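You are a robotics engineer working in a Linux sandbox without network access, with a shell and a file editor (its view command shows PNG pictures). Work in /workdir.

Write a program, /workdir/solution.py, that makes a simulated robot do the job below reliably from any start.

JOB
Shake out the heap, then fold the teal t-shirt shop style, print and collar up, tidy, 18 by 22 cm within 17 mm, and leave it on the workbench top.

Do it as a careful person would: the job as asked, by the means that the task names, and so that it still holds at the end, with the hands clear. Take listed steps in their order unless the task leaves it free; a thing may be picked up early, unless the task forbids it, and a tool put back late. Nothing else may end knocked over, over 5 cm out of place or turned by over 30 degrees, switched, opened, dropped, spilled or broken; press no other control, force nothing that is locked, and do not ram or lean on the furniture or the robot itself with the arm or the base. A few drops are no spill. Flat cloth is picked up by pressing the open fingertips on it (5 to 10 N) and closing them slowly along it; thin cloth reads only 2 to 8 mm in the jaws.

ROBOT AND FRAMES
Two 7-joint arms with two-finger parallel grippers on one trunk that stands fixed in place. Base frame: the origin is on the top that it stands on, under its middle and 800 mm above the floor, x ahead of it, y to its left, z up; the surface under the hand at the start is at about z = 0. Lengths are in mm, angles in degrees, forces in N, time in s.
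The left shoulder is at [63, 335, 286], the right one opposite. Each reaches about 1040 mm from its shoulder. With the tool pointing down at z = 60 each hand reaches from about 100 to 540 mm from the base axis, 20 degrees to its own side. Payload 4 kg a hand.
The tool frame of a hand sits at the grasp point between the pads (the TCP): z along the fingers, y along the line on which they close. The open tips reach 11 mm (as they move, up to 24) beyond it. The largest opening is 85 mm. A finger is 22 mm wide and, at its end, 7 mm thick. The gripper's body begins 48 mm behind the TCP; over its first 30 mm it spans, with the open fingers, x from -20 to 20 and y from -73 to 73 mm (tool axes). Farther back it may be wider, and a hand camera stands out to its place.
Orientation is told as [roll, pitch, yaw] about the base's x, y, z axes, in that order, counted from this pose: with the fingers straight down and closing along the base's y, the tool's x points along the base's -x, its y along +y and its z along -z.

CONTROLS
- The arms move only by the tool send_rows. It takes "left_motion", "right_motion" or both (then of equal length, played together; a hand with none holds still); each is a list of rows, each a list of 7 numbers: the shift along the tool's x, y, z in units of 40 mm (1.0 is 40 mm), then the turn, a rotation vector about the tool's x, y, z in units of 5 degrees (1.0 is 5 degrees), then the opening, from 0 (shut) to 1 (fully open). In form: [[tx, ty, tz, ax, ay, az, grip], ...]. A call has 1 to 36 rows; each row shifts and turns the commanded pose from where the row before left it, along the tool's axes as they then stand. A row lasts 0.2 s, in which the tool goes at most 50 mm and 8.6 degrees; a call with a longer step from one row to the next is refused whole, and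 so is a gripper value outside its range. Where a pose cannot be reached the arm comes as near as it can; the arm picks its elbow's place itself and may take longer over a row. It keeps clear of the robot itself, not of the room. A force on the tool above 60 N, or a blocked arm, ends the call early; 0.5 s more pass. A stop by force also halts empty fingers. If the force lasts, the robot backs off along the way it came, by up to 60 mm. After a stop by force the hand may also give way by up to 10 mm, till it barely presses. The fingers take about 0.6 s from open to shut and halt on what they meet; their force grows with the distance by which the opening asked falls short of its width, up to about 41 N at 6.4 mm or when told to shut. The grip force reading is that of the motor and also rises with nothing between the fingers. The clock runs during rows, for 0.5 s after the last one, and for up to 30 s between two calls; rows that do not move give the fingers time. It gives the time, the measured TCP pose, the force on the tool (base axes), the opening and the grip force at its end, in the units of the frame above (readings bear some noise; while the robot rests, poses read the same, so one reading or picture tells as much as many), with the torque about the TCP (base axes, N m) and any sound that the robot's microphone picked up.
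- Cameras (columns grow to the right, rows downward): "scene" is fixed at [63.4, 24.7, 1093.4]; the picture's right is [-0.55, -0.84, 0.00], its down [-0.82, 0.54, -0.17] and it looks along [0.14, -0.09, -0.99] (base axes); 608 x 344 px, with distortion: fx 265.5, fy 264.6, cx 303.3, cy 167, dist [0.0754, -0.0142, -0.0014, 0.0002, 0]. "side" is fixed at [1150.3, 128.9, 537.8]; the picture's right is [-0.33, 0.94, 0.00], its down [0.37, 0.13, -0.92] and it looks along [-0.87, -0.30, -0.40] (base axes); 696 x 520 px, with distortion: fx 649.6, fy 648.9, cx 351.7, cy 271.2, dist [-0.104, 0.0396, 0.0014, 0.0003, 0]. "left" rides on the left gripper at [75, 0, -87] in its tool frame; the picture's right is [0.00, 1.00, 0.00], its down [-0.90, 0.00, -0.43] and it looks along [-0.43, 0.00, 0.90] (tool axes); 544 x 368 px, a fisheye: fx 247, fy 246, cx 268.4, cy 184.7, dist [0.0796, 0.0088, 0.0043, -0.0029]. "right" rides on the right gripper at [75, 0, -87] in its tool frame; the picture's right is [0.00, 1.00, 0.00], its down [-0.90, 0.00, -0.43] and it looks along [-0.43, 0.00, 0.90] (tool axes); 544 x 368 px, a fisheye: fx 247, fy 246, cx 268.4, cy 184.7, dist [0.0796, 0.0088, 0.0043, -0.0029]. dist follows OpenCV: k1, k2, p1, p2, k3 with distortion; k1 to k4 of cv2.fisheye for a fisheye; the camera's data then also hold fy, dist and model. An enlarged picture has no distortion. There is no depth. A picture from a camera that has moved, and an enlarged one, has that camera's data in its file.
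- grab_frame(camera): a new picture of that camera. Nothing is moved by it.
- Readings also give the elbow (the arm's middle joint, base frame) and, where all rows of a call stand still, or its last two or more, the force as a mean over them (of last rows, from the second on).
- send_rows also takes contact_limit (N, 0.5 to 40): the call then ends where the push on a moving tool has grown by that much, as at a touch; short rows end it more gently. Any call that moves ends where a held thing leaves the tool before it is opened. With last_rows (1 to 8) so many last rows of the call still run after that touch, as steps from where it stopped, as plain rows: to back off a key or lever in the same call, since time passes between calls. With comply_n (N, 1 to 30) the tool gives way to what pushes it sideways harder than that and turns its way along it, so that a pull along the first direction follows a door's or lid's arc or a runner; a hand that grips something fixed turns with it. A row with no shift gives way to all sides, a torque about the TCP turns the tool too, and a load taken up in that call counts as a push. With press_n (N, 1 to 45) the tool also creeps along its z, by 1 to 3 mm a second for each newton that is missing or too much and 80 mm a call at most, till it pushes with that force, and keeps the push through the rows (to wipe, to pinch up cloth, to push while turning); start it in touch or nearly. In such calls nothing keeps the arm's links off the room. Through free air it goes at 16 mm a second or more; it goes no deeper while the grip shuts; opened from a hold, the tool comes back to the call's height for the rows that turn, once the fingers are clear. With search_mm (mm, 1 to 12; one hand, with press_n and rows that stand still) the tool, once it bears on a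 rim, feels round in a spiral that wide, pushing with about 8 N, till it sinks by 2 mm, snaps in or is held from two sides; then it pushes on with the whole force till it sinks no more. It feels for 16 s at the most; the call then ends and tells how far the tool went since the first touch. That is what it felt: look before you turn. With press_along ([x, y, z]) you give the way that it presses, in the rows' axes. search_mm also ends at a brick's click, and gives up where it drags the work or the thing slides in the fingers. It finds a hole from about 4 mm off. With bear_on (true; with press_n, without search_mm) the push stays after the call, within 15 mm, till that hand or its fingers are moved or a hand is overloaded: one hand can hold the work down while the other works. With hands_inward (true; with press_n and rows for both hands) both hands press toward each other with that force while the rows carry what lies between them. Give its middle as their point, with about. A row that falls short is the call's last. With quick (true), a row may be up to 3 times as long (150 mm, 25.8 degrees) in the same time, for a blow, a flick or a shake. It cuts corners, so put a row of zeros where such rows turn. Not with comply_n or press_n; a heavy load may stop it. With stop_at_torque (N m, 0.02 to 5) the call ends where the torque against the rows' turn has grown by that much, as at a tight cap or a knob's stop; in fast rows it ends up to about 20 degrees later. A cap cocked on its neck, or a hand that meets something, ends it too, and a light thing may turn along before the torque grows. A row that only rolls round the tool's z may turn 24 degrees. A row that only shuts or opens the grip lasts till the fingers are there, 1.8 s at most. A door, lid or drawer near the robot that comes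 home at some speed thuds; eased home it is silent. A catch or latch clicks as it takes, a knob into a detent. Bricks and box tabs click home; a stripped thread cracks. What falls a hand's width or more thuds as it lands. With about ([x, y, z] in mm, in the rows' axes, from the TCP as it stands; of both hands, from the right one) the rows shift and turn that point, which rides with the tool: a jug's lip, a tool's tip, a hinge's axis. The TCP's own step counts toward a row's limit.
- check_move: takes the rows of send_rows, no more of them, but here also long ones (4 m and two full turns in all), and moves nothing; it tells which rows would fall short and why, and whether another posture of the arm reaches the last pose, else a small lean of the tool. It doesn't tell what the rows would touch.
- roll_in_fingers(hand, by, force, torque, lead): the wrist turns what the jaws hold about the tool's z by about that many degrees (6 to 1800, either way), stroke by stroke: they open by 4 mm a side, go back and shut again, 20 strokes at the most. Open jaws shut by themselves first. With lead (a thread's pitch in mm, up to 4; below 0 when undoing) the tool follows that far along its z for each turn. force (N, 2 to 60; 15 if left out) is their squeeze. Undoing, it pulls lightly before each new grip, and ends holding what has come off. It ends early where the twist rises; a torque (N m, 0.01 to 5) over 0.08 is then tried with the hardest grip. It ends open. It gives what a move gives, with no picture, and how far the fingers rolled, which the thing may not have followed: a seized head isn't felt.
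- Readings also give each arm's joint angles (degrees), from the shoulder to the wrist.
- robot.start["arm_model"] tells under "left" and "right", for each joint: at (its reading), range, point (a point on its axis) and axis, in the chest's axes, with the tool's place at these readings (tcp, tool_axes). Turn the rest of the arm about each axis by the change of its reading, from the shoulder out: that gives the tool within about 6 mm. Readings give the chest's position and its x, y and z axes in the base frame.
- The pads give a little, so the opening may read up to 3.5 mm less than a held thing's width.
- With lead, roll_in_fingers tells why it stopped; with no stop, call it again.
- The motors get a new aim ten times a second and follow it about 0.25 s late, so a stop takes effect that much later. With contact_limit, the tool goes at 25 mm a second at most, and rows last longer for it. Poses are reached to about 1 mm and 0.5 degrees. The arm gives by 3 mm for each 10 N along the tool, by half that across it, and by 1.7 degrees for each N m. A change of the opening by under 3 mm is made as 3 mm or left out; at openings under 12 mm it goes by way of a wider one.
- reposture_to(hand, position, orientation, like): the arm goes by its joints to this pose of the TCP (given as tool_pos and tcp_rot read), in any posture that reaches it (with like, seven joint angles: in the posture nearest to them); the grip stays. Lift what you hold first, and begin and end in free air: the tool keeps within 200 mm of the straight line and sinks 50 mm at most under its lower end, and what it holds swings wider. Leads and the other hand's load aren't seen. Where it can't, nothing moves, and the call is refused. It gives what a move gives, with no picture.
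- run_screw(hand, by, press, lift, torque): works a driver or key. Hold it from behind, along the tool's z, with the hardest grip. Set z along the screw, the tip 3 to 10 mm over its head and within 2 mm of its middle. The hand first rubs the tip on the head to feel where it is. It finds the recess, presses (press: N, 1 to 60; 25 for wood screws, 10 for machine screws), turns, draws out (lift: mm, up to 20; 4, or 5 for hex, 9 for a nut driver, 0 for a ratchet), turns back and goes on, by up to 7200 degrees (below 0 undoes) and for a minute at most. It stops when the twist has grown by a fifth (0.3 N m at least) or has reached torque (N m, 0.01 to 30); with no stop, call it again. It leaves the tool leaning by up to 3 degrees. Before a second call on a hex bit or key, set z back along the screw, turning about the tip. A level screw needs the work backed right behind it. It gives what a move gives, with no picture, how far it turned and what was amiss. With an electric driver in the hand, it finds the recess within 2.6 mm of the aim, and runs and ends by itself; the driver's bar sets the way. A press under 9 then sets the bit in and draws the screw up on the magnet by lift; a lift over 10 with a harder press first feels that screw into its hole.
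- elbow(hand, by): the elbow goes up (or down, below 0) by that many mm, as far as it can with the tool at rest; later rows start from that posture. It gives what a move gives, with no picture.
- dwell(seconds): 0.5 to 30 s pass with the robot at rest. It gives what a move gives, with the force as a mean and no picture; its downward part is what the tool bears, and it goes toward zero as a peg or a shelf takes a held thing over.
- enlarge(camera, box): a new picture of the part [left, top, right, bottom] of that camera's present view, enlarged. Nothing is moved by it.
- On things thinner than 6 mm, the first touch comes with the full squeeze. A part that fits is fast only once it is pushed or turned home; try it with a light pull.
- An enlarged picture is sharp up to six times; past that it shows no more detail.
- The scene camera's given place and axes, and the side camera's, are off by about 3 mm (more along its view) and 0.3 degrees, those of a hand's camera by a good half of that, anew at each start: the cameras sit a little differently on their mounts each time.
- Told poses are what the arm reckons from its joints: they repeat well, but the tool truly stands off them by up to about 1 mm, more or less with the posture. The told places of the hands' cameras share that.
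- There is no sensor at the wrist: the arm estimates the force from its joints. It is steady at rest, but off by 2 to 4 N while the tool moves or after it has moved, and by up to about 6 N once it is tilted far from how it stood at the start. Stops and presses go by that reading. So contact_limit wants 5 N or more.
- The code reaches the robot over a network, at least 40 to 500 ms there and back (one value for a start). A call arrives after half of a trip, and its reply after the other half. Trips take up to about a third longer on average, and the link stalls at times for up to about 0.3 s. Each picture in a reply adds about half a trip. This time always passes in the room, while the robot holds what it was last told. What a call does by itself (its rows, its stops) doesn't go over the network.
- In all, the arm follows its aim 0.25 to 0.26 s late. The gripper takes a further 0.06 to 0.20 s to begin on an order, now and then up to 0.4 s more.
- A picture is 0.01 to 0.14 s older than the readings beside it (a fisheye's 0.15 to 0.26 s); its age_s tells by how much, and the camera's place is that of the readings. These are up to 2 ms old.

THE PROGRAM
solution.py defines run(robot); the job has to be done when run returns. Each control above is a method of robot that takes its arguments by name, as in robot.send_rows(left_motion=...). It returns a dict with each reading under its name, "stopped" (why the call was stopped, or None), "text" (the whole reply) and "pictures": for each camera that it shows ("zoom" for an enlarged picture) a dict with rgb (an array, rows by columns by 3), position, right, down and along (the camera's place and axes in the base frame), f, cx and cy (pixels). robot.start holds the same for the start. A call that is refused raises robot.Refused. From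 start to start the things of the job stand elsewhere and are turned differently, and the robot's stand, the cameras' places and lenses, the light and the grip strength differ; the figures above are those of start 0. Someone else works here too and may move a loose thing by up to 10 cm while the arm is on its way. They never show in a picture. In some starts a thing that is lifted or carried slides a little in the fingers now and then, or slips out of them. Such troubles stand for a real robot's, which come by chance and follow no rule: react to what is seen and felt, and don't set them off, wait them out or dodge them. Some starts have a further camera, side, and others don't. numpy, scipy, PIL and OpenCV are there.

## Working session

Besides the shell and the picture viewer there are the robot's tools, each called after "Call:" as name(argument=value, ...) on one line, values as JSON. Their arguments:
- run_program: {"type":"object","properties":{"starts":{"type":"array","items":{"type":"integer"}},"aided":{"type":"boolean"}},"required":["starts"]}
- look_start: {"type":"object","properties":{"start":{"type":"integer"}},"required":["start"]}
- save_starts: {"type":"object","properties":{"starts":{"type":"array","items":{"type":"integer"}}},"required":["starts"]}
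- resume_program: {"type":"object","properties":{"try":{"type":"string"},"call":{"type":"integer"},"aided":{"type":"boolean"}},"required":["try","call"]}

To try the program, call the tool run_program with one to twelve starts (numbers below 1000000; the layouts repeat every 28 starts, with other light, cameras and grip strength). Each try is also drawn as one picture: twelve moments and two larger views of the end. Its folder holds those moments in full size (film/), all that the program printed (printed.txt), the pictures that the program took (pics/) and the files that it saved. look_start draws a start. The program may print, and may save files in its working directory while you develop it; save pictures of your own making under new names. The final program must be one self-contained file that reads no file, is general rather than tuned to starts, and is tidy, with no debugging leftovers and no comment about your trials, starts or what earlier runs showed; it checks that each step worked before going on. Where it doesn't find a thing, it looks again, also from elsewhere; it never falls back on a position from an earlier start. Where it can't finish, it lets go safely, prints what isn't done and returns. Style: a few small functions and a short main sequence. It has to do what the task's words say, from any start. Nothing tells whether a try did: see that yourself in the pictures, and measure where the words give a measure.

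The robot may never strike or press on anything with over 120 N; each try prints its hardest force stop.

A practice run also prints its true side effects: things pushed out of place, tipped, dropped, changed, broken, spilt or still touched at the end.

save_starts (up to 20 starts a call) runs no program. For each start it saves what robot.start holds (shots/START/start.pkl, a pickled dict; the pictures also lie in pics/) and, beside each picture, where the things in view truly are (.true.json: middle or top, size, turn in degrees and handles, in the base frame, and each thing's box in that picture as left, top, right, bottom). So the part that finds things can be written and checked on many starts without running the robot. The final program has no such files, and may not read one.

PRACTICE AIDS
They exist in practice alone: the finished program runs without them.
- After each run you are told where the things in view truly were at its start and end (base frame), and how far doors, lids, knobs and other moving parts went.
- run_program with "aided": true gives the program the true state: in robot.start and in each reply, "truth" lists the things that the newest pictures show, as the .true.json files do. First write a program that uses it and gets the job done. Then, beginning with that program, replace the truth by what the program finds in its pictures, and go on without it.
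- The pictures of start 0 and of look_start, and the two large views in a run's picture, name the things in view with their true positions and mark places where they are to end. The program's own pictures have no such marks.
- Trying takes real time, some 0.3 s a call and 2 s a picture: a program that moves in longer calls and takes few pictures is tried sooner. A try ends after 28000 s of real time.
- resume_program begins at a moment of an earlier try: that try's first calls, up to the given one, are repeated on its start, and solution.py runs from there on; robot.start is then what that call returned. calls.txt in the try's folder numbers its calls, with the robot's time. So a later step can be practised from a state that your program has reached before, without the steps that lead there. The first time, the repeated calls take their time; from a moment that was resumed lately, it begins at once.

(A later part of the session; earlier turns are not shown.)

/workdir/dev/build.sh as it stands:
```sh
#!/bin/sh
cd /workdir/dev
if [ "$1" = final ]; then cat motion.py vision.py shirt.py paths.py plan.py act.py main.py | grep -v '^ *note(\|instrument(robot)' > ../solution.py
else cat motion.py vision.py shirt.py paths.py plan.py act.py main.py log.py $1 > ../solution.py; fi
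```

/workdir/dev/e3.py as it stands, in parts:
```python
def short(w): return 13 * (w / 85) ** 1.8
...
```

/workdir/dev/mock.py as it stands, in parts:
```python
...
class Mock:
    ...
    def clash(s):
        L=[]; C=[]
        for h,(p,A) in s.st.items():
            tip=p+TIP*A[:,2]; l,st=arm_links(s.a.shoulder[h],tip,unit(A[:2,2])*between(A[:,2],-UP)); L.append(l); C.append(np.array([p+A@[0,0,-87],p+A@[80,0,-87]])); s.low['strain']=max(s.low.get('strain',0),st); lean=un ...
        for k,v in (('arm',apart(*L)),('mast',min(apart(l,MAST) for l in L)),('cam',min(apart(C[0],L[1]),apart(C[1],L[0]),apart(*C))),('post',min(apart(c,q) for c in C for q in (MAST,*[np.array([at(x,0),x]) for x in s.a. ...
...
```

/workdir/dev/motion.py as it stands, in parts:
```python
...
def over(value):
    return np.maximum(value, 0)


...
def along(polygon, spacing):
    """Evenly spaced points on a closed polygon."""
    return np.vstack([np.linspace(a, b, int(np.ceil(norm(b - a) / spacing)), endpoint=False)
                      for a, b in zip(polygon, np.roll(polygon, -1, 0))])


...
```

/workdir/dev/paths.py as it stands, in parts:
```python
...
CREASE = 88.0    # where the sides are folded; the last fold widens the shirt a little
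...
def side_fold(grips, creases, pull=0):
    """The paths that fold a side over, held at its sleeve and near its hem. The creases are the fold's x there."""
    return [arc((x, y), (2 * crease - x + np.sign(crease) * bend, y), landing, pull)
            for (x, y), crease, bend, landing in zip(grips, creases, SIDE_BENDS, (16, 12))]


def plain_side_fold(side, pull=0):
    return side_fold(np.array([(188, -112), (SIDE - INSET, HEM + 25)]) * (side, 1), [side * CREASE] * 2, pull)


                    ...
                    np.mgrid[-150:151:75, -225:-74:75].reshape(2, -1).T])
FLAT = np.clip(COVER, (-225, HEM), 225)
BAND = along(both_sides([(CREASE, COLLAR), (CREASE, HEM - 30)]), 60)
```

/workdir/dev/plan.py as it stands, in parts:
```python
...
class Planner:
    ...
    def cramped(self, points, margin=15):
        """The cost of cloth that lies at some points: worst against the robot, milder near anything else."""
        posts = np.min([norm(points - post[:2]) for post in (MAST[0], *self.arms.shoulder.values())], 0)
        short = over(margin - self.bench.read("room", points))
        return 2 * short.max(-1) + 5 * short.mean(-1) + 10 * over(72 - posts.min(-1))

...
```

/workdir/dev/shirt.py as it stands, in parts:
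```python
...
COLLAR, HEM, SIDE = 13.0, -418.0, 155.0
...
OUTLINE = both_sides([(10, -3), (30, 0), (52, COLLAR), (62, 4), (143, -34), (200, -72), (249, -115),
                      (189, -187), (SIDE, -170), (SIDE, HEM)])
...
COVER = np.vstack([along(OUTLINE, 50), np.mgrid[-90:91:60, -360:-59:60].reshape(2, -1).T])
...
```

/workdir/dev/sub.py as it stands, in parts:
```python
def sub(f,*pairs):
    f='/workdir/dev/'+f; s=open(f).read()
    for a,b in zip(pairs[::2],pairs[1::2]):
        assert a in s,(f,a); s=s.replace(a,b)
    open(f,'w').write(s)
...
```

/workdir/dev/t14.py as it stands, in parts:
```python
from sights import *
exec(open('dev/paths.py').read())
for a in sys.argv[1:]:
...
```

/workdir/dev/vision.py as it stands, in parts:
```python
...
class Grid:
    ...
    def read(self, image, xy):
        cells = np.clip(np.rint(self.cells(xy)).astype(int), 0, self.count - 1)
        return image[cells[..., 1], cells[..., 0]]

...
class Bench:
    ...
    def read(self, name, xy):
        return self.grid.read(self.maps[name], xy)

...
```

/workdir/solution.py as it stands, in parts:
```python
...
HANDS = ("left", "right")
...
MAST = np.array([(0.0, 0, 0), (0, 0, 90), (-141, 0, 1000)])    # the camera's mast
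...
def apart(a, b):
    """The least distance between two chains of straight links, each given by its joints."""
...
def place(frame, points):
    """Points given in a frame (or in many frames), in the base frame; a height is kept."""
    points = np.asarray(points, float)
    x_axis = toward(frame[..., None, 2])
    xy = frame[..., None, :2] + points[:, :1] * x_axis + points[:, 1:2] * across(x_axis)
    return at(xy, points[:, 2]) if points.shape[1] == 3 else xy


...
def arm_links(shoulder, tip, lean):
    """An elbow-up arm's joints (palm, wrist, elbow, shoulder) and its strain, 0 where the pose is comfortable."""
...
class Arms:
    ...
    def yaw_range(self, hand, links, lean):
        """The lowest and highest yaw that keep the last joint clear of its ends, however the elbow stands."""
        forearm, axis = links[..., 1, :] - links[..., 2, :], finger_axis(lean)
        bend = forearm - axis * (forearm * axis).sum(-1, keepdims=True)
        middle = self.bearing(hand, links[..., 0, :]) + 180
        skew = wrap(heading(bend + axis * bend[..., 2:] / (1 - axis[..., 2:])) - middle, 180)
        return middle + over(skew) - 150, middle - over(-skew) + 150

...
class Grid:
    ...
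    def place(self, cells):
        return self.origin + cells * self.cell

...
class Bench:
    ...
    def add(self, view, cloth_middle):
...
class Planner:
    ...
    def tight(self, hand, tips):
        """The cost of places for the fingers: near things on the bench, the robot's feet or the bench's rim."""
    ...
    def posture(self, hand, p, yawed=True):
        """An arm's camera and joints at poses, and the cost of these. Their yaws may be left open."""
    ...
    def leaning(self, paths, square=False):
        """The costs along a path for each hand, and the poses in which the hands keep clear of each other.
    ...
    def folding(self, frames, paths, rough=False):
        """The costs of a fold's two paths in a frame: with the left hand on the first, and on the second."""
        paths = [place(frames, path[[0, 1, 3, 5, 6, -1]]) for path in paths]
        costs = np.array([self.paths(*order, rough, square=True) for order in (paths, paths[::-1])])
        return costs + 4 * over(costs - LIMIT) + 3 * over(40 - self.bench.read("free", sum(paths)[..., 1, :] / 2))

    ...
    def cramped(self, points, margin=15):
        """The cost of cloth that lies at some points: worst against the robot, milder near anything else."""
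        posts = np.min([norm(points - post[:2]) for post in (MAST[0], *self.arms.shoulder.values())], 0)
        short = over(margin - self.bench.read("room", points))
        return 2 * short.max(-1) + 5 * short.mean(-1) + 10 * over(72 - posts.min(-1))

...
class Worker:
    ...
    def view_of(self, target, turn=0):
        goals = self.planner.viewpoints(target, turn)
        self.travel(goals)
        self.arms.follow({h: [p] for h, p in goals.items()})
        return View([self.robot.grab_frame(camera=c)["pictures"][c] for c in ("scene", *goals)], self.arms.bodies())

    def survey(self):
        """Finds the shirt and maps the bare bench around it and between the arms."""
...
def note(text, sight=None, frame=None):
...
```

```bash
cd /workdir && cat dev/log.py dev/x8.py dev/x4.py dev/mock.py dev/lg.sh dev/sub.py
```

```text
import pickle, time
LOG = None
class Logged:
    def __init__(s, robot):
        s.r = robot; s.start = robot.start; s.Refused = robot.Refused; s.t0 = time.time(); s.n = 0; s.k = 0; s.truth = None; s.t = 0
        s.f = open('log.pkl', 'wb'); pickle.dump(('start', {}, dict(robot.start)), s.f); s.txt = open('log.txt', 'w')
    def say(s, *a): print(*a, file=s.txt, flush=True)
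    def __getattr__(s, name):
        def call(**kw):
            try:
                r = getattr(s.r, name)(**kw)
            except s.Refused as e:
                s.say('REFUSED', name, kw.get('hand'), np.round(kw.get('position', 0)), e); raise
            s.n += 1; s.t = r.get('time_s') or s.t
            pickle.dump((name, kw, dict(r)), s.f); s.f.flush()
            line = f"#{s.n} {name} t={r.get('time_s')} real={time.time()-s.t0:.0f} " + ' '.join(f'{k}={len(v) if "motion" in k else np.round(v).astype(int).tolist() if isinstance(v, list) else v}' for k, v in kw.items() if k != 'orientation')
            if r.get('stopped'): line += f" STOP={r['stopped'][:100]}"
            for h in ('left', 'right'):
                if h + '_tool_pos' in r and (h + '_motion' in kw or kw.get('hand') == h):
                    line += f"\n     {h[0]} p={r[h+'_tool_pos']} r={[round(x) for x in r[h+'_tcp_rot']]} F={r[h+'_force']} w={r[h+'_gripper_width']} g={r[h+'_grip_force']} q={[round(x) for x in r[h+'_joint angles']]}"
            extra = [l for l in r.get('text', '').split('\n') if not l.startswith(('left_', 'right_', 'chest', 'time_s', 'stopped in')) and 'joints allow' not in l]
            if extra and name not in ('grab_frame', 'enlarge'): line += '\n     ' + ' | '.join(extra)[:300]
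            for t in r.get('truth', []):
                if 'shirt' in t['name']: s.truth = t
            s.say(line)
            return r
        return call
def note(text, sight=None, frame=None):
    if LOG is None: return
    LOG.say(f'NOTE #{LOG.n} t={LOG.t}', text)
    if sight is not None:
        LOG.k += 1
        if LOG.truth:
            t = LOG.truth; c = np.array(t['corners'])[:, :2]
            LOG.say(f"TRUTH open={t.get('lies_open')} top={t['top_z']} size={norm(c - np.roll(c, 1, 0)).round()[:2]}", {k: v for k, v in t.items() if k not in ('name', 'box', 'corners', 'lies_open', 'top_z')})
        pickle.dump((text, sight.view.pictures, sight.grid.origin + 510, frame, LOG.truth, LOG.n), open(f'sight{LOG.k:02d}.pkl', 'wb'))
def snap(worker, hand, rad=90):
    p = LOG.start['pictures'].get('side') or SIDE_CAM.setdefault('p', None) or SIDE_CAM.__setitem__('p', LOG.grab_frame(camera='side')['pictures']['side']) or SIDE_CAM['p']
    P = worker.arms.now(hand)[:3] - UP * (rad - 90); (u, v), r = project(p, P), p['f'] * rad / ((P - p['position']) @ p['along']); H, W = p['rgb'].shape[:2]
    if r < u < W - r and r < v < H - r:
        LOG.enlarge(camera='side', box=[float(x) for x in (max(0, u - 1.3 * r), v - r, min(W, u + 1.3 * r), v + r)])
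SIDE_CAM = {}
def instrument(robot):
    global LOG
    LOG = Logged(robot)
    init = Sight.__init__
    def keep(s, view, middle): init(s, view, middle); s.view = view
    Sight.__init__ = keep
    def logged(cls, name):
        f = getattr(cls, name)
        def g(*a, **k):
            t = time.process_time(); r = f(*a, **k); LOG.say('PLAN', name, str(r).replace('\n', ' ')[:60], f'{time.process_time() - t:.1f}s'); return r
        setattr(cls, name, g)
    np.set_printoptions(precision=0, suppress=True)
    for n in ('strip', 'fold_places'): logged(Planner, n)
    if 'variant' in globals(): variant(robot)
    return LOG
IDS = {0: (549, -244), 1: (169, -573), 2: (123, -67), 3: (582, -325), 4: (496, -242), 5: (586, -296), 6: (77, 850), 7: (511, -254), 8: (39, 843), 9: (47, 808), 10: (481, -174), 11: (519, -224), 12: (614, -310), 13: (580, -326), 14: (164, -96), 15: (419, -230), 16: (368, 545), 17: (46, 836), 18: (528, -258), 19: (513, -303), 20: (586, -309), 21: (52, 805), 22: (488, -166), 23: (423, -245), 24: (408, -227), 25: (64, 812), 26: (531, -237), 27: (441, -222)}
def start_id(robot):
    c = [t for t in robot.start['truth'] if 'shirt' in t['name']][0]['centre'][:2]
    return min(IDS, key=lambda s: norm(np.subtract(IDS[s], c)))
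def variant(robot):
    global PULL, DEADLINE, STRICT, ATTEMPTS
    s = start_id(robot)
    DEADLINE, STRICT, ATTEMPTS = 400, 0, 1
    PULL = {0: 16, 3: 0, 5: 16, 12: 8, 4: 16, 7: 0, 10: 8, 11: 16, 2: 16, 14: 8, 16: 16, 6: 16, 9: 16}[s]
    print('variant', s, PULL)
    by_hem, count = Worker.lay_by_hem, []
    def lay_by_hem(w, *a):
        global SLEEVES
        r = by_hem(w, *a)
        if r:
            count.append(1)
            if len(count) > 1: SLEEVES = 140
        return r
    Worker.lay_by_hem = lay_by_hem
def variant(robot):
    for k in ('PULL',):
        if k in os.environ: globals()[k] = int(os.environ[k])
from tools import *
import time
src=open('solution.py').read(); exec(src)
def bench_frame(s):
    T=[t for f in glob.glob(f'/workdir/shots/{s}/pics/*.true.json') for t in json.load(open(f))['things']]
    b=[t for t in T if t['name']=='workbench top'][0]; sh=[t for t in T if 'shirt' in t['name']][0]
    o=np.array(b['top'][:2]); U=toward(b['yaw'])
    if (np.array(sh['centre'][:2])-o)@U>0: U=-U
    return o,U,across(U),sh
class Mock:
    class Refused(Exception): pass
    def __init__(s,n):
        s.start=pickle.load(open(f'/workdir/shots/{n}/start.pkl','rb')); s.o,s.U,s.V,sh=bench_frame(n)
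        s.a=Arms(s); s.st={h:list(s.a.tool(h)) for h in HANDS}; s.w={h:85. for h in HANDS}; s.t=0; s.j7={h:s.start[h+'_joint angles'][6] for h in HANDS}
        s.cloth=np.array(sh['centre'][:2])+np.array([r*toward(a) for a,r in zip(range(0,360,40),(90,95,100,90,125,90,100,95,110))]); s.print=None
        s.tex=np.full((500,1000,3),70,np.uint8); R=lambda u0,v0,u1,v1,c:cv2.rectangle(s.tex,s.px(u0,v0),s.px(u1,v1),c,-1)
        R(-980,-362,980,220,(200,190,170))
        R(-1000,222,1000,480,(150,150,150))
        for v in range(222,480,24): R(-1000,v,1000,v+10,(40,40,40))
        for b in ((-745,-65,-660,10),(-770,90,-685,160),(-980,-90,-800,220),(45,90,160,230),(525,15,980,170),(550,-90,980,-35)): R(*b,(60,60,120))
        for p,r in ((s.a.shoulder['left'],50),(s.a.shoulder['right'],50),(np.zeros(2),55)): cv2.circle(s.tex,s.q(p),int(r/2),(120,120,130),-1)
        s.trace=[]; s.worst=0; s.start['truth']=[sh]
    def px(s,u,v): return (int(u/2+500),int(250-v/2))
    def q(s,p): d=np.asarray(p)[:2]-s.o; return s.px(d@s.U,d@s.V)
    def read(s,stopped=None):
        r={'time_s':round(s.t,1),'stopped':stopped,'text':''}
        for h,(p,A) in s.st.items():
            tip=p+TIP*A[:,2]; lean=unit(A[:2,2])*between(A[:,2],-UP); L,st=arm_links(s.a.shoulder[h],tip,lean); e=L[2]
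            up=Rotation.from_rotvec([-lean[1],lean[0],0],degrees=True).as_matrix()@A
            j=s.a.wrist_sign[h]*(s.a.bearing(h,p)+180-heading(-up[:,0])); s.j7[h]+=wrap(j-s.j7[h])
            if st>15 or abs(s.j7[h])>172: s.say.add(f'{h[0]} strain {st:.0f} j7 {s.j7[h]:.0f} z {tip[2]:.0f}')
            r.update({h+'_tool_pos':p.round(1).tolist(),h+'_tcp_rot':Rotation.from_matrix(A@DOWN).as_euler('xyz',degrees=True).tolist(),h+'_gripper_width':max(s.w[h],3),h+'_grip_force':0,h+'_force':[0,0,0],h+'_elbow':e.tolist(),h+'_joint angles':[0]*6+[s.j7[h]]})
        return r
    say=set()
    def clash(s):
        L=[]; C=[]
        for h,(p,A) in s.st.items():
            tip=p+TIP*A[:,2]; l,st=arm_links(s.a.shoulder[h],tip,unit(A[:2,2])*between(A[:,2],-UP)); L.append(l); C.append(np.array([p+A@[0,0,-87],p+A@[80,0,-87]])); s.low['strain']=max(s.low.get('strain',0),st); lean=unit(A[:2,2])*between(A[:,2],-UP); lo,hi=s.a.yaw_range(h,l,lean); yaw=heading(-(Rotation.from_rotvec([-lean[1],lean[0],0],degrees=True).as_matrix()@A)[:,0]); s.low['j7']=max(s.low.get('j7',0),abs(wrap(yaw-(lo+hi)/2))+150-(hi-lo)/2)
        for k,v in (('arm',apart(*L)),('mast',min(apart(l,MAST) for l in L)),('cam',min(apart(C[0],L[1]),apart(C[1],L[0]),apart(*C))),('post',min(apart(c,q) for c in C for q in (MAST,*[np.array([at(x,0),x]) for x in s.a.shoulder.values()])))): s.low[k]=min(s.low.get(k,999),v)
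    low={}
    def send_rows(s,contact_limit=None,quick=False,press_n=None,**k):
        n=len(next(iter(k.values()))); assert n<=36; s.t+=0.7
        for i in range(n):
            s.t+=0.2
            for key,rows in k.items():
                h=key.split('_')[0]; r=np.array(rows[i]); p,A=s.st[h]; f=3 if quick else 1
                assert norm(r[:3])*40<=50*f and norm(r[3:6])*5<=8.6*f and 0<=r[6]<=1,(r,i,n)
                s.st[h]=[p+A@r[:3]*40,A@Rotation.from_rotvec(r[3:6]*5,degrees=True).as_matrix()]; s.w[h]=r[6]*85
                tip=s.st[h][0]+TIP*s.st[h][1][:,2]
                if s.w[h]<5 or press_n: s.trace.append((h,tip))
                if key==list(k)[-1]: s.clash()
                if contact_limit and (tip[2]<0 or (tip[2]>100 and i>3)): return s.read('touch')
        return s.read()
    def reposture_to(s,hand,position,orientation,like):
        s.st[hand]=[np.array(position),Rotation.from_euler('xyz',orientation,degrees=True).as_matrix()@DOWN]; s.j7[hand]=like[6]; s.t+=2; return s.read()
    def elbow(s,**k): return s.read()
    def picture(s): 
        t=s.tex.copy(); cv2.fillPoly(t,[np.array([s.q(p) for p in s.cloth])],(30,100,100))
        if s.print is not None: cv2.circle(t,s.q(s.print),30,(220,220,200),-1)
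        return t
    def enlarge(s,**k): return {}
    def grab_frame(s,camera):
        p=dict(s.start['pictures'][camera]); H,W=p['rgb'].shape[:2]
        if camera in HANDS:
            t,A=s.st[camera]; p.update(position=t+A@[75,0,-87],right=A@[0,1,0],down=A@unit([-.9,0,-.43]),along=A@unit([-.43,0,.9]))
        v,u=np.mgrid[:H,:W]; x,y=(u-p['cx'])/p['f'],(v-p['cy'])/p['f']; r=np.hypot(x,y)+1e-9
        if camera in HANDS:
            th=np.linspace(0,1.5,200); k=np.tan(np.interp(r,th*np.polyval([*p['dist'][::-1],1],th**2),th))/r; x,y=x*k,y*k
        else: p['dist']=[0]*5
        d=x[...,None]*p['right']+y[...,None]*p['down']+p['along']; P=np.array(p['position'])+d*((4-p['position'][2])/np.minimum(d[...,2],-1e-3))[...,None]
        D=P[...,:2]-s.o; p['rgb']=cv2.remap(s.picture(),(D@s.U/2+500).astype('f4'),(250-D@s.V/2).astype('f4'),cv2.INTER_LINEAR,borderValue=(70,70,70))
        return {'pictures':{camera:p}}
ims=[]; rng=np.random.default_rng(int(os.environ.get('SEED',0))); os.makedirs('/tmp/mock',exist_ok=True); os.chdir('/tmp/mock')
def shot(M,text):
    im=M.picture()[...,::-1].copy()
    for h,p in M.trace: cv2.circle(im,M.q(p),2+int(p[2]/80),(0,0,255) if h=='left' else (255,0,0),1)
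    M.trace=[]; im=im[110:460,120:820].copy(); cv2.putText(im,text,(5,35),0,1.2,(0,255,255),3); ims.append(im)
    print(' ',text,sorted(M.say)[:2],{k:round(float(v)) for k,v in M.low.items()}); M.say.clear(); M.low.clear()
for n in map(int,sys.argv[1:]):
    exec(src); M=Mock(n); last={}
    def hook(cls,name,after,before=None):
        f=getattr(cls,name)
        def g(*a,**k):
            if before: before(*a[1:],**k)
            r=f(*a,**k); after(r,*a[1:],**k); return r
        setattr(cls,name,g)
    hook(Planner,'strip',lambda r,*a:last.update(strip=r[1]))
    def tip(r,*a): M.print=None; M.cloth=place(last['strip'],[(0,12),(-25,-20),(-70,-250),(-70,-380),(0,-445),(70,-380),(70,-250),(25,-20)]); shot(M,f'{n} tip')
    hook(Worker,'shake_out',tip)
    def laid(r,spots,paths,frame,stretch=False,**k):
        grips=paths[:,-1,:2]; was=M.print is not None; M.print=None
        if stretch:
            P=np.clip(RIM,-999,[999,-100])+(0,120); M.cloth=place(frame,P)
            if int(os.environ.get('UP',0)): M.print=place(frame,np.array([[0.,-78]]))[0]
        else:
            e=rng.uniform(-4,4); frame=np.append(place(frame,[(-7.5*e+rng.uniform(-6,6),rng.uniform(-6,8))])[0],frame[2]+e)
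            M.cloth=place(frame,OUTLINE); last['lo'],last['hi']=np.array([-999.,-999]),np.array([999.,999]); last['frame']=frame
        shot(M,'lay')
    hook(Worker,'lay',laid)
    def folded(r,paths):
        last['frame'][:2]+=paths[0][1,:2]-paths[0][0,:2]
        s,e=within(last['frame'],paths[0][[1,-1],:2])
        if abs(s[0]-e[0])>50: last['hi' if s[0]>0 else 'lo'][0]=(s[0]+e[0]-np.sign(s[0])*9)/2; M.cloth=place(last['frame'],np.clip(RIM,last['lo'],last['hi'])); shot(M,'side')
        else:
            shot(M,'top'); M.cloth=place(last['frame'],np.clip(RIM,last['lo'],[last['hi'][0],-200])); M.print=place(last['frame'],[(0,-280)])[0]
    hook(Worker,'fold',folded)
    t0=time.time(); k=len(ims); run(M); print(f'\n{n}: sim {M.t:.0f} cpu {time.time()-t0:.0f}')
    if os.environ.get('V'): print(''.join(l[:170].rstrip()+'\n' for l in open('log.txt') if l.startswith(('NOTE','PLAN')) and 'body' not in l and (os.environ['V']=='2' or ' grip ' not in l)))
    ims=ims[:k+10]; ims+=[np.zeros_like(ims[0])]*(-len(ims)%5)
montage(ims,'/workdir/v/a.png',5,340)
#!/bin/sh
# compact log: lg.sh RUN STARTS...
r=$1; shift
for s in "$@"; do echo == $s; grep 'NOTE\|REFUSED\|STOP=\|leant' runs/${r}_start$s/log.txt | grep -v ' grip \|option\|sleeve hand\|as much as was asked\| body \| end$' | sed 's/NOTE //; s/ folding -//; s/  */ /g; s/\. / /g; s/\.\]/]/g' | cut -c1-150 | uniq; done
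def sub(f,*pairs):
    f='/workdir/dev/'+f; s=open(f).read()
    for a,b in zip(pairs[::2],pairs[1::2]):
        assert a in s,(f,a); s=s.replace(a,b)
    open(f,'w').write(s)
def cut(f,a,b,new):
    f='/workdir/dev/'+f; s=open(f).read(); i=s.index(a); j=s.index(b,i) if b else len(s); open(f,'w').write(s[:i]+new+s[j:])
```

```bash
cd /workdir && cat > dev/x9.py <<'E'
def variant(robot):
    global DEADLINE
    DEADLINE = 620
E
sh dev/build.sh x9.py && (V=1 python3 dev/mock.py 0 > /tmp/m0.txt 2>&1 & V=1 python3 dev/mock.py 4 > /tmp/m4.txt 2>&1; wait); cat /tmp/m0.txt /tmp/m4.txt | cut -c1-170
```

```text
  0 tip [] {'strain': 18, 'j7': 105, 'arm': 320, 'mast': 263, 'cam': 236, 'post': 227}
  lay [] {'strain': 1, 'j7': 118, 'arm': 171, 'mast': 129, 'cam': 154, 'post': 137}
  lay [] {'strain': 9, 'j7': 108, 'arm': 173, 'mast': 193, 'cam': 134, 'post': 179}
  side [] {'strain': 0, 'j7': 123, 'arm': 242, 'mast': 256, 'cam': 202, 'post': 282}
  side [] {'strain': 1, 'j7': 110, 'arm': 160, 'mast': 161, 'cam': 128, 'post': 116}
  top [] {'strain': 0, 'j7': 111, 'arm': 125, 'mast': 159, 'cam': 165, 'post': 153}
Folded to 185 by 221 mm. True

0: sim 176 cpu 63
NOTE #12 t=9.8 area 29112 share 0.18 print 0 folding -
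PLAN fold_places (array([[ 464., -312., -128.],        [ 440., -312., -135.], 16.9s
NOTE #12 t=9.8 sleeve hand 239 278 best place [ 464. -312. -128.] PLAN strip (array([278.,   6.]), array([ 464., -288., -142.])) 0.9s
NOTE #27 t=40.2 chosen [440. -72. -45.] costs [234, 8]
PLAN fold_places (array([[ 200.,    0.,   22.],        [ 224.,  -24.,   22.], 3.5s
NOTE #46 t=71.2 option 1 reach 0 lay 90 folding 98 goal [224. -24.  22.]
NOTE #46 t=71.2 option -1 reach 169 lay 144 folding 98 goal [224. -24.  22.]
NOTE #46 t=71.2 chosen [224. -PLAN fold_places (array([[ 464., -312., -128.],        [ 440., -312., -135.], 3.8s
NOTE #47 t=72.5 option 1 reach 174 lay 109 folding 192 goal [176.   0.  30.]
NOTE #47 t=72.5 option -1 reach 4 lay 119 folding 192 goal [176.   0.  30.]
NOTE #47 t=72.5 chosen [176.   0.  30.] costs [475, 314]
NOTE #79 t=126.3 fold cost 37 own 36 via [[[-220, -115], [-220, -115], [18, -115]], [[-129, -399], [-129, -399], [-59, -399]]]
NOTE #94 t=150.1 fold cost 159 own 157 via [[[77, -27], [77, -27], [77, -420]], [[-71, -32], [-71, -32], [-71, -415]]]
NOTE #109 t=176.5 rect [185. 221.] made 3 low [ -93. -208.] high [93. 13.] fill 0.98 print 11920 frame [ 381. -194.   24.]
NOTE #110 t=176.5 end

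  4 tip ['r strain 0 j7 173 z 266'] {'strain': 0, 'j7': 104, 'arm': 339, 'mast': 166, 'cam': 236, 'post': 89}
  lay [] {'strain': 0, 'j7': 105, 'arm': 180, 'mast': 158, 'cam': 132, 'post': 98}
  lay [] {'strain': 0, 'j7': 142, 'arm': 160, 'mast': 115, 'cam': 123, 'post': 106}
  side [] {'strain': 0, 'j7': 132, 'arm': 244, 'mast': 249, 'cam': 207, 'post': 266}
  side [] {'strain': 6, 'j7': 119, 'arm': 151, 'mast': 127, 'cam': 98, 'post': 80}
  top [] {'strain': 1, 'j7': 159, 'arm': 181, 'mast': 168, 'cam': 110, 'post': 169}
Folded to 185 by 221 mm. True

4: sim 179 cpu 66
NOTE #12 t=9.8 area 29112 share 0.18 print 0 folding -
PLAN fold_places (array([[ 464., -312., -128.],        [ 440., -312., -135.], 16.9s
NOTE #12 t=9.8 sleeve hand 239 278 best place [ 464. -312. -128.] PLAN strip (array([278.,   6.]), array([ 464., -288., -142.])) 0.9s
NOTE #27 t=40.2 chosen [440. -72. -45.] costs [234, 8]
PLAN fold_places (array([[ 200.,    0.,   22.],        [ 224.,  -24.,   22.], 3.5s
NOTE #46 t=71.2 option 1 reach 0 lay 90 folding 98 goal [224. -24.  22.]
NOTE #46 t=71.2 option -1 reach 169 lay 144 folding 98 goal [224. -24.  22.]
NOTE #46 t=71.2 chosen [224. -PLAN fold_places (array([[ 464., -312., -128.],        [ 440., -312., -135.], 3.8s
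NOTE #47 t=72.5 option 1 reach 174 lay 109 folding 192 goal [176.   0.  30.]
NOTE #47 t=72.5 option -1 reach 4 lay 119 folding 192 goal [176.   0.  30.]
NOTE #47 t=72.5 chosen [176.   0.  30.] costs [475, 314]
NOTE #79 t=126.3 fold cost 37 own 36 via [[[-220, -115], [-220, -115], [18, -115]], [[-129, -399], [-129, -399], [-59, -399]]]
NOTE #94 t=150.1 fold cost 159 own 157 via [[[77, -27], [77, -27], [77, -420]], [[-71, -32], [-71, -32], [-71, -415]]]
NOTE #110 t=178.6 rect [185. 221.] made 3 low [ -92. -208.] high [92. 13.] fill 0.98 print 11888 frame [ 328. -163.   31.]
NOTE #111 t=178.6 end
```

```bash
cd /workdir && cat dev/t31.py dev/t18.py dev/t24.py dev/tools.py; ls shots runs | tr '\n' ' ' | cut -c1-1500
```

```text
# study: band frames clear of things, costs of the second side fold and the top fold, with and without the arms' clash
import sys; starts=list(map(int,sys.argv[1:])); sys.argv=sys.argv[:1]
exec(open('dev/mock.py').read().split("ims=[];")[0].replace("open('solution.py').read()","''.join(open(f'/workdir/dev/{n}.py').read() for n in ('motion','vision','shirt','paths','plan','act'))+'\\ndef note(*a): pass'"))
os.makedirs('/tmp/mock',exist_ok=True); os.chdir('/tmp/mock')
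ims=[]; real=clash
for n in starts:
    M=Mock(n); W=Worker(M); W.survey(); [W.bench.add(W.view_of(np.array(t)),W.cloth) for t in ([300.,0],[250.,-200],[250.,200])]; P=W.planner
    P.cramped=lambda pts,margin=0,f=P.cramped: 6*f(pts,8)
    for side in (1,-1):
        half=along(np.array([(-CREASE,COLLAR),(0,0),(143,-34),(205,-80),(190,-180),(SIDE,-170),(SIDE,HEM),(-CREASE,HEM)])*(side,1),30)
        for name,cl in (('both',real),('alone',lambda a,b:0*real(a,b))):
            def cost(F,rough):
                global clash
                clash=cl; a=P.folding(F,plain_side_fold(side),rough).min(0); clash=real
                return a+P.folding(F,PLAIN_TOP_FOLD,rough).min(0)
            F,C=P.places(half,cost,count=400); f=F[np.argmin(C)]; top=P.folding(f,PLAIN_TOP_FOLD).min(); cr=P.cramped(place(f,half))
            print(n,side,name,f.round(),f'C {C.min():.0f} cr {cr:.0f} top {top:.0f} side {C.min()-cr-top:.0f}')
            M.cloth=place(f,half); im=M.picture()[110:460,120:820,::-1].copy(); cv2.putText(im,f'{n} {name}',(5,35),0,1.2,(0,255,255),3); ims.append(im)
montage(ims,'/workdir/v/a.png',4,420)
# study: best fold frames per stand with square pinches, and the hem lay's costs
import sys; starts=list(map(int,sys.argv[1:])); sys.argv=sys.argv[:1]
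exec(open('dev/mock.py').read().split("ims=[];")[0].replace("open('solution.py').read()","''.join(open(f'/workdir/dev/{n}.py').read() for n in ('motion','vision','shirt','paths','plan','act'))+'\\ndef note(*a): pass'"))
os.makedirs('/tmp/mock',exist_ok=True); os.chdir('/tmp/mock')
ims=[]
for n in starts:
    M=Mock(n); W=Worker(M); W.survey(); W.bench.add(W.view_of(np.array([300.,0])),W.cloth); P=W.planner
    t0=time.time(); F,C=P.fold_places(); print(n,f'{time.time()-t0:.0f}s')
    la,lb=(P.lay(F,laying(HEM_GRIPS[::s],COVER)) for s in (-1,1)); cr=P.cramped(place(F,FLAT))
    seen=[]
    for i in np.argsort(C+np.minimum(la,lb)):
        if all(abs(wrap(F[i,2]-a))>20 for a in seen) and len(seen)<3:
            f=F[i]; c,side,pull=min((P.folding(f,plain_side_fold(s,p)).min()+P.finishing(f,s,p),s,p) for s,p in PULLS); g=np.append(place(f,[(side*pull,0)])[0],f[2])
            seen.append(F[i,2]); print('  ',F[i].round(),f'C {C[i]:.0f} cr {cr[i]:.0f} pull {side*pull} s {P.folding(f,plain_side_fold(side,pull)).min():.0f} {P.folding(g,plain_side_fold(-side)).min():.0f} top {P.folding(g,PLAIN_TOP_FOLD).min():.0f} lay L {la[i]:.0f} R {lb[i]:.0f}')
            if len(seen)<3:
                M.cloth=place(F[i],OUTLINE); im=M.picture(); cv2.polylines(im,[np.array([M.q(p) for p in place(g,BAND)])],True,(255,255,0),2); im=im[110:460,120:820,::-1].copy(); cv2.putText(im,str(n),(5,35),0,1.2,(0,255,255),3); ims.append(im)
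montage(ims,'/workdir/v/a.png',4,420)
# bench maps on real looks: RUN[:count] ...
from sights import *
def show(B,col):
    b=np.zeros(col.shape,np.uint8); b[B.maps['aloft']>0]=(90,40,0); b[B.maps['free']>0]=(200,120,0); b[B.maps['room']>0]=(255,255,255); b[np.abs(B.maps['inland'])<5]=(0,0,255)
    return [np.ascontiguousarray(np.rot90(x[::-1])[60:290,20:380]) for x in (col,b)]
if __name__=='__main__':
  ims=[]
  for run in sys.argv[1:]:
    run,_,k=run.partition(':')
    B=Bench(); fs=sorted(glob.glob(f'runs/{run}/sight*.pkl'))[:int(k or 3)]; cnt=np.zeros(B.bare.shape); col=np.zeros(cnt.shape+(3,))
    for f in fs:
        s,v,text,frame,truth,n=sight_of(f); B.add(v,s.middle)
        for rgb,seen,close in v.layers(B.grid):
            seen=grow(seen,-2); cnt+=seen; col+=seen[...,None]*rgb
    ims+=show(B,(col/(cnt[...,None]+1e-6))[...,::-1].astype(np.uint8))
  montage(ims,'v/a.png',4,430)
import pickle, sys, glob, json, os
sys.path.insert(0,'/workdir/dev')
from mont import montage
import numpy as np, cv2
np.set_printoptions(precision=1, suppress=True, linewidth=170)
def load(run):
    out=[]
    with open(f'/workdir/runs/{run}/log.pkl','rb') as f:
        while True:
            try: out.append(pickle.load(f))
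            except EOFError: return out
def pics(run, kind=None):
    return [(i,c,p,r) for i,(n,k,r) in enumerate(load(run)) for c,p in r.get('pictures',{}).items() if kind in (None,c)]
runs: 003_start0 004_start0 004_start12 004_start3 004_start5 005_start0 005_start12 005_start13 005_start19 005_start3 005_start5 006_start0 006_start10 006_start15 006_start16 006_start18 006_start19 006_start2 006_start26 006_start3 006_start4 006_start6 007_start0 007_start10 007_start12 007_start13 007_start16 007_start19 007_start2 007_start3 007_start4 007_start5 008_start0 008_start10 008_start12 008_start13 008_start16 008_start2 008_start3 008_start4 008_start5 008_start6 008_start7 008_start9 009_start0 009_start10 009_start11 009_start12 009_start16 009_start2 009_start3 009_start4 009_start5 009_start6 009_start7 009_start9 010_start0 010_start10 010_start11 010_start12 010_start13 010_start16 010_start2 010_start3 010_start4 010_start5 010_start6 010_start7 011_start0 011_start10 011_start11 011_start12 011_start16 011_start2 011_start3 011_start4 011_start5 011_start6 011_start7 011_start9 012_start0 012_start10 012_start11 012_start12 012_start14 012_start16 012_start2 012_start3 012_start4 012_start5 012_start6 012_start7  shots: 0 1 10 11 12 13 14 15 16 17 18 19 2 20 21 22 23 24 25 26 27 28 29 3 30 31 4 5 6 7 8 9 
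```

Call:
look_start(start=6)

```text
time_s: 0.0
left_tool_pos: [433.5, 547.4, 271.9]
left_tcp_rot: [0.0, 0.1, -0.1]
left_force: [0.0, 0.0, 0.0]
left_torque: [0.0, 0.0, 0.0]
left_gripper_width: 85.2
left_grip_force: 0.0
left_joint angles: [-6.2, 20.3, 33.8, 91.2, -11.7, 72.2, -137.9]
left_elbow: [208.0, 353.0, 679.0]
right_tool_pos: [375.0, 32.7, 264.5]
right_tcp_rot: [0.0, 0.0, 0.0]
right_force: [0.0, 0.0, 0.0]
right_torque: [0.0, 0.0, 0.0]
right_gripper_width: 85.2
right_grip_force: 0.1
right_joint angles: [48.5, 25.3, -0.6, 81.7, 0.3, 72.9, 130.9]
right_elbow: [183.0, -199.1, 666.0]
chest position: [-0.0, 0.0, 285.7]
chest axes: [[1.0, -0.0002, 0.0], [0.0002, 1.0, 0.0], [0.0, 0.0, 1.0]]
pictures: runs/013_start6/pics/000_scene.png, runs/013_start6/pics/000_right.png, runs/013_start6/pics/000_left.png, runs/013_start6/pics/000_side.png
```

View /workdir/runs/013_start6/pics/000_scene.png

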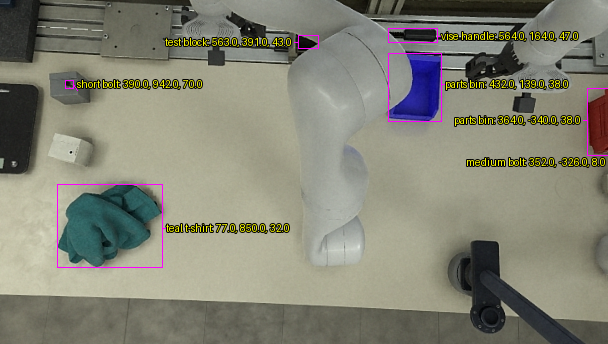

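View /workdir/runs/013_start6/pics/000_side.png

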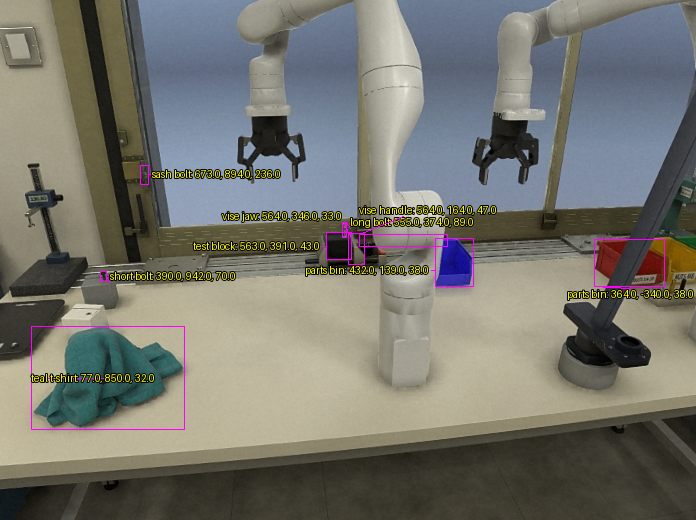

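```bash
cd /workdir && rm -f v/a.png && sed -i 's/W.bench.add(W.view_of(np.array(\[300.,0\])),W.cloth); P=W.planner/[W.bench.add(W.view_of(np.array(t)),W.cloth) for t in ([300.,0],[250.,-200],[250.,200])]; P=W.planner/' dev/t18.py && python3 dev/t18.py 6 9 17 1
```

```text
6 14s
   [ 296. -192. -165.] C 954 cr 65 pull 0 s 298 491 top 99 lay L 2046 R 312
   [296. 192. -15.] C 1223 cr 137 pull 0 s 353 285 top 317 lay L 2037 R 186
   [224.  24. 158.] C 1125 cr 161 pull 90 s 452 376 top 73 lay L 382 R 310
9 14s
   [224. 264.   8.] C 876 cr 148 pull 0 s 451 171 top 84 lay L 6081 R 183
   [ 296.   96. -180.] C 980 cr 189 pull 90 s 348 28 top 164 lay L 167 R 644
   [176. -48. 158.] C 928 cr 170 pull 0 s 113 532 top 92 lay L 274 R 814
17 16s
   [ 344. -144. -158.] C 1546 cr 246 pull 90 s 608 402 top 248 lay L 1584 R 437
   [152.   0. 150.] C 1604 cr 178 pull 90 s 425 379 top 444 lay L 467 R 768
   [296. 192. -15.] C 1938 cr 189 pull -90 s 1107 256 top 138 lay L 2179 R 215
1 17s
   [ 272. -240. -172.] C 2207 cr 461 pull 90 s 525 660 top 347 lay L 4634 R 639
   [128.   0. 150.] C 3318 cr 418 pull 90 s 506 549 top 1472 lay L 674 R 1302
   [ -16. -648.  128.] C 22292 cr 409 pull 90 s 692 4386 top 16252 lay L 4187 R 1076
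```

View /workdir/v/a.png

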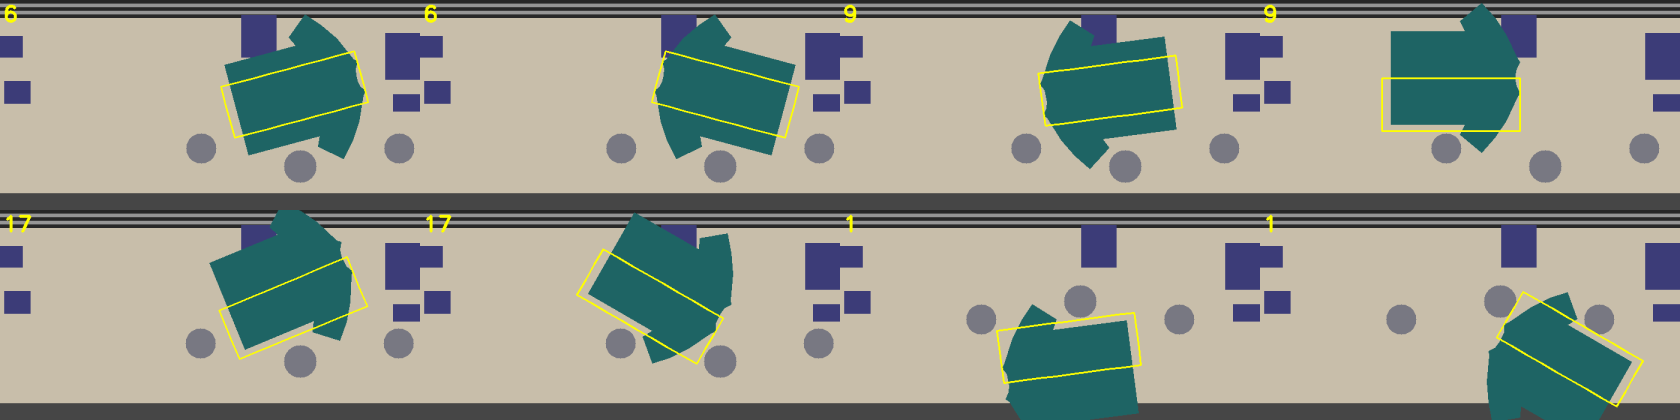

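```bash
cd /workdir && python3 - <<'E'
import sys; sys.path.insert(0,'dev')
from sub import *
sub('plan.py','''        """The cost of cloth that lies at some points: worst against the robot, milder near anything else."""''','''        """The cost of cloth that lies at some points: worst against the robot or a thing, milder over the bench's rim."""''',
'''        return 2 * short.max(-1) + 5 * short.mean(-1) + 10 * over(72 - posts.min(-1))''',
'''        return (2 * short.max(-1) + 5 * short.mean(-1) + 10 * over(72 - posts.min(-1))
                + 10 * over(-self.bench.read("free", points).min(-1)))''')
sub('shirt.py','FLAT = np.clip(COVER, (-225, HEM), 225)','FLAT = np.clip(np.vstack([COVER, along(OUTLINE[[8, 9, 10, 11]], 25)]), (-210, HEM), 210)')
E
rm -f v/a.png; python3 dev/t18.py 6 9 17 1
```

```text
6 16s
   [ 296. -192. -165.] C 1104 cr 215 pull 0 s 298 491 top 99 lay L 2046 R 312
   [272. 168. -15.] C 2269 cr 463 pull 0 s 330 503 top 861 lay L 2329 R 202
   [ 200. -288.  165.] C 2996 cr 239 pull 90 s 915 247 top 1419 lay L 6788 R 408
9 9s
   [ 296. -216. -165.] C 1053 cr 218 pull 0 s 279 497 top 59 lay L 2495 R 488
   [ 440. -240. -128.] C 6478 cr 228 pull 90 s 1649 188 top 3366 lay L 461 R 571
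   [320.  96. -22.] C 11223 cr 295 pull -90 s 4189 151 top 6118 lay L 1099 R 1071
17 10s
   [296. 168. -15.] C 2795 cr 686 pull -90 s 1320 173 top 481 lay L 1838 R 205
   [224. 600.   8.] C 21823 cr 568 pull -90 s 302 253 top 19829 lay L 2142 R 679
   [ 392.  360. -128.] C 21997 cr 257 pull 90 s 401 11029 top 9911 lay L 1808 R 1282
1 15s
   [ 272. -240. -172.] C 2237 cr 491 pull 90 s 525 660 top 347 lay L 4634 R 639
   [248. 216.  -8.] C 2285 cr 438 pull -90 s 872 263 top 207 lay L 4954 R 592
   [224.  24. 165.] C 2720 cr 496 pull 90 s 451 1348 top 217 lay L 733 R 937Traceback (most recent call last):
  File "<stdin>", line 7, in <module>
  File "/workdir/dev/sub.py", line 4, in sub
    assert a in s,(f,a); s=s.replace(a,b)
           ^^^^^^
AssertionError: ('/workdir/dev/shirt.py', 'FLAT = np.clip(COVER, (-225, HEM), 225)')
```

View /workdir/v/a.png

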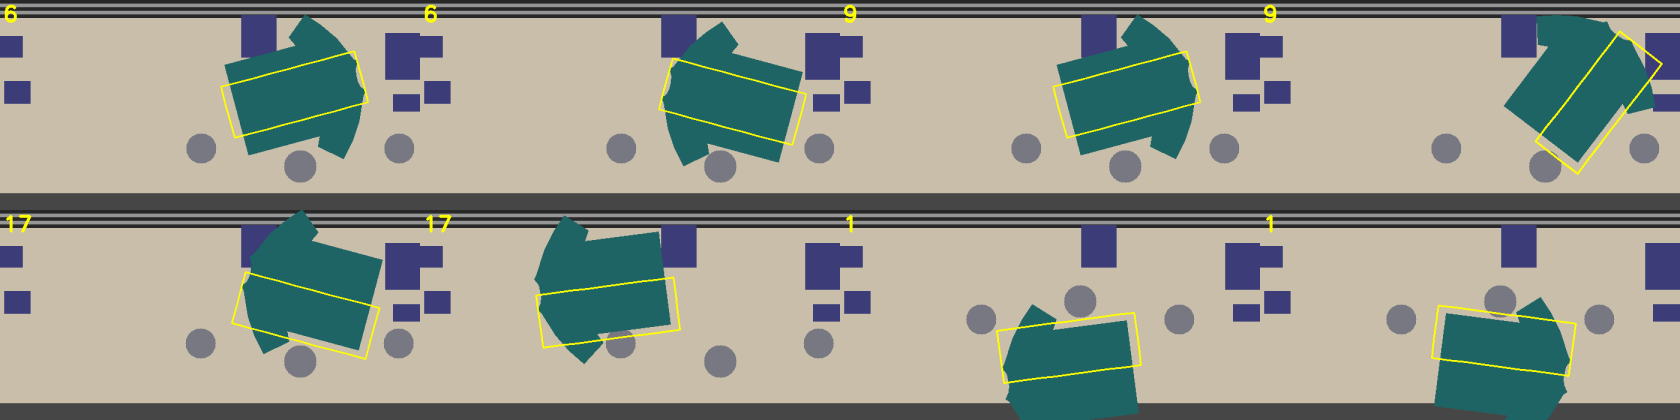

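```bash
cd /workdir && python3 - <<'E'
import sys; sys.path.insert(0,'dev')
from sub import *
sub('paths.py','FLAT = np.clip(COVER, (-225, HEM), 225)','FLAT = np.clip(np.vstack([COVER, along(OUTLINE[8:12], 25)]), (-210, HEM), 210)')
E
cat > dev/t32.py <<'E'
# breakdown of side-fold costs in a frame
import sys; args=sys.argv[1:]; sys.argv=sys.argv[:1]
exec(open('dev/mock.py').read().split("ims=[];")[0].replace("open('solution.py').read()","''.join(open(f'/workdir/dev/{n}.py').read() for n in ('motion','vision','shirt','paths','plan','act'))+'\\ndef note(*a): pass'"))
os.makedirs('/tmp/mock',exist_ok=True); os.chdir('/tmp/mock')
n=int(args[0]); M=Mock(n); W=Worker(M); W.survey(); [W.bench.add(W.view_of(np.array(t)),W.cloth) for t in ([300.,0],[250.,-200],[250.,200])]; P=W.planner
print(W.arms.shoulder)
def detail(f,fold):
    paths=[place(f,p[[0,1,3,5,6,-1]]) for p in fold]; c=P.folding(f,fold); paths=paths[::(1,-1)[c.argmin()]]
    cost,poses=P.leaning(paths,True); L=[P.posture(h,p) for h,p in zip(HANDS,poses)]
    print(' total',c.round(),'along',cost.round(),'clash',clash(L[0][0],L[1][0]).round())
    for h,p,(l,k) in zip(HANDS,poses,L):
        ll,st=arm_links(W.arms.shoulder[h],p[:,:3],p[:,4:6]); lo,hi=W.arms.yaw_range(h,ll,p[:,4:6])
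        print('  ',h,'tip0',p[0,:2].round(),'lean0',p[0,4:6].round(),'cost',k.round(),'strain',st.round(),'tight',P.tight(h,p[:,:3]).round(),'mast',apart(ll,MAST).round(),'twist',np.maximum(lo-p[:,3],p[:,3]-hi).round())
for a in args[1:]:
    f=np.array(eval(a),float); print(f,'cramped',P.cramped(place(f,FLAT)).round())
    for side in (1,-1):
        detail(f,plain_side_fold(side))
        for sx,sy,hy in ((188,-112,-393),(170,-112,-393),(170,-80,-393),(170,-150,-393),(188,-112,-360),(210,-112,-393),(170,-80,-360),(129,-60,-393),(170,-80,-330)):
            print('     ',sx,sy,hy,P.folding(f,side_fold(np.array([(sx,sy),(129,hy)])*(side,1),[side*CREASE]*2)).min().round(),end=';')
        print()
E
python3 dev/t32.py 6 296,-192,-165 312,-180,-162
```

```text
{'left': array([ 60. , 330. , 285.7]), 'right': array([  60. , -330. ,  285.7])}
[ 296. -192. -165.] cramped 217.0
 total [11151.   298.] along [213.  60.  48.  30.  31.  32.] clash [21. 13.  6.  4.  6.  8.]
   left tip0 [ 70. 154.] lean0 [-4. 14.] cost [92. 31. 32. 26. 25. 24.] strain [17.  0.  0.  0.  0.  0.] tight [12. 12. 13. 14. 13. 11.] mast [144. 177. 196. 215. 231. 243.] twist [-140. -105. -102. -113. -108. -100.]
   right tip0 [  85. -132.] lean0 [  4. -14.] cost [100.  16.   9.   0.   0.   0.] strain [0. 0. 0. 0. 0. 0.] tight [4. 4. 0. 0. 0. 0.] mast [119. 158. 174. 236. 260. 277.] twist [-130.  -95. -118. -104.  -99.  -95.]
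      188 -112 -393 298.0;      170 -112 -393 233.0;      170 -80 -393 194.0;      170 -150 -393 337.0;      188 -112 -360 282.0;      210 -112 -393 340.0;      170 -80 -360 160.0;      129 -60 -393 358.0;      170 -80 -330 239.0;
 total [944. 491.] along [296. 296.  33.  23.  22.  22.] clash [0. 0. 0. 0. 0. 0.]
   left tip0 [319. 221.] lean0 [ 0. -0.] cost [36. 36. 29. 19. 17. 17.] strain [0. 0. 0. 0. 0. 0.] tight [22. 22. 13.  0.  0.  0.] mast [343. 343. 343. 339. 336. 323.] twist [-22. -22. -20. -15. -12. -10.]
   right tip0 [449. -35.] lean0 [-0.  0.] cost [259. 259.   4.   4.   5.   5.] strain [0. 0. 0. 0. 0. 0.] tight [36. 36.  0.  0.  0.  0.] mast [326. 326. 326. 324. 320. 285.] twist [-38. -38. -36. -31. -29. -26.]
      188 -112 -393 491.0;      170 -112 -393 366.0;      170 -80 -393 383.0;      170 -150 -393 298.0;      188 -112 -360 1288.0;      210 -112 -393 1275.0;      170 -80 -360 854.0;      129 -60 -393 135.0;      170 -80 -330 1830.0;
[ 312. -180. -162.] cramped 320.0
 total [9386.  255.] along [185.  54.  50.  32.  33.  39.] clash [21. 17.  8.  5.  6.  6.]
   left tip0 [ 68. 154.] lean0 [-4. 13.] cost [94. 24. 33. 27. 27. 33.] strain [17.  0.  0.  0.  0.  0.] tight [12. 12. 14. 15. 15. 14.] mast [145. 160. 195. 214. 230. 265.] twist [-136. -130. -105. -117. -111.  -82.]
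   right tip0 [  99. -132.] lean0 [  4. -13.] cost [70. 13.  9.  0.  0.  0.] strain [0. 0. 0. 0. 0. 0.] tight [0. 0. 0. 0. 0. 0.] mast [127. 170. 185. 243. 267. 284.] twist [-124.  -88. -113. -100.  -96.  -92.]
      188 -112 -393 255.0;      170 -112 -393 190.0;      170 -80 -393 375.0;      170 -150 -393 274.0;      188 -112 -360 238.0;      210 -112 -393 302.0;      170 -80 -360 326.0;      129 -60 -393 265.0;      170 -80 -330 633.0;
 total [1301.  653.] along [354. 354.  35.  20.  21.  22.] clash [0. 0. 0. 0. 0. 0.]
   left tip0 [313. 234.] lean0 [ 0. -0.] cost [21. 21. 24. 16. 16. 17.] strain [0. 0. 0. 0. 0. 0.] tight [14. 14.  6.  0.  0.  0.] mast [343. 344. 342. 340. 338. 325.] twist [-21. -21. -24. -14. -11.  -8.]
   right tip0 [456. -15.] lean0 [-0.  0.] cost [333. 333.  11.   4.   4.   5.] strain [0. 0. 0. 0. 0. 0.] tight [83. 83.  8.  0.  0.  0.] mast [323. 324. 324. 322. 319. 292.] twist [-40. -40. -38. -34. -31. -29.]
      188 -112 -393 653.0;      170 -112 -393 403.0;      170 -80 -393 463.0;      170 -150 -393 320.0;      188 -112 -360 1227.0;      210 -112 -393 1523.0;      170 -80 -360 764.0;      129 -60 -393 202.0;      170 -80 -330 1682.0;
```

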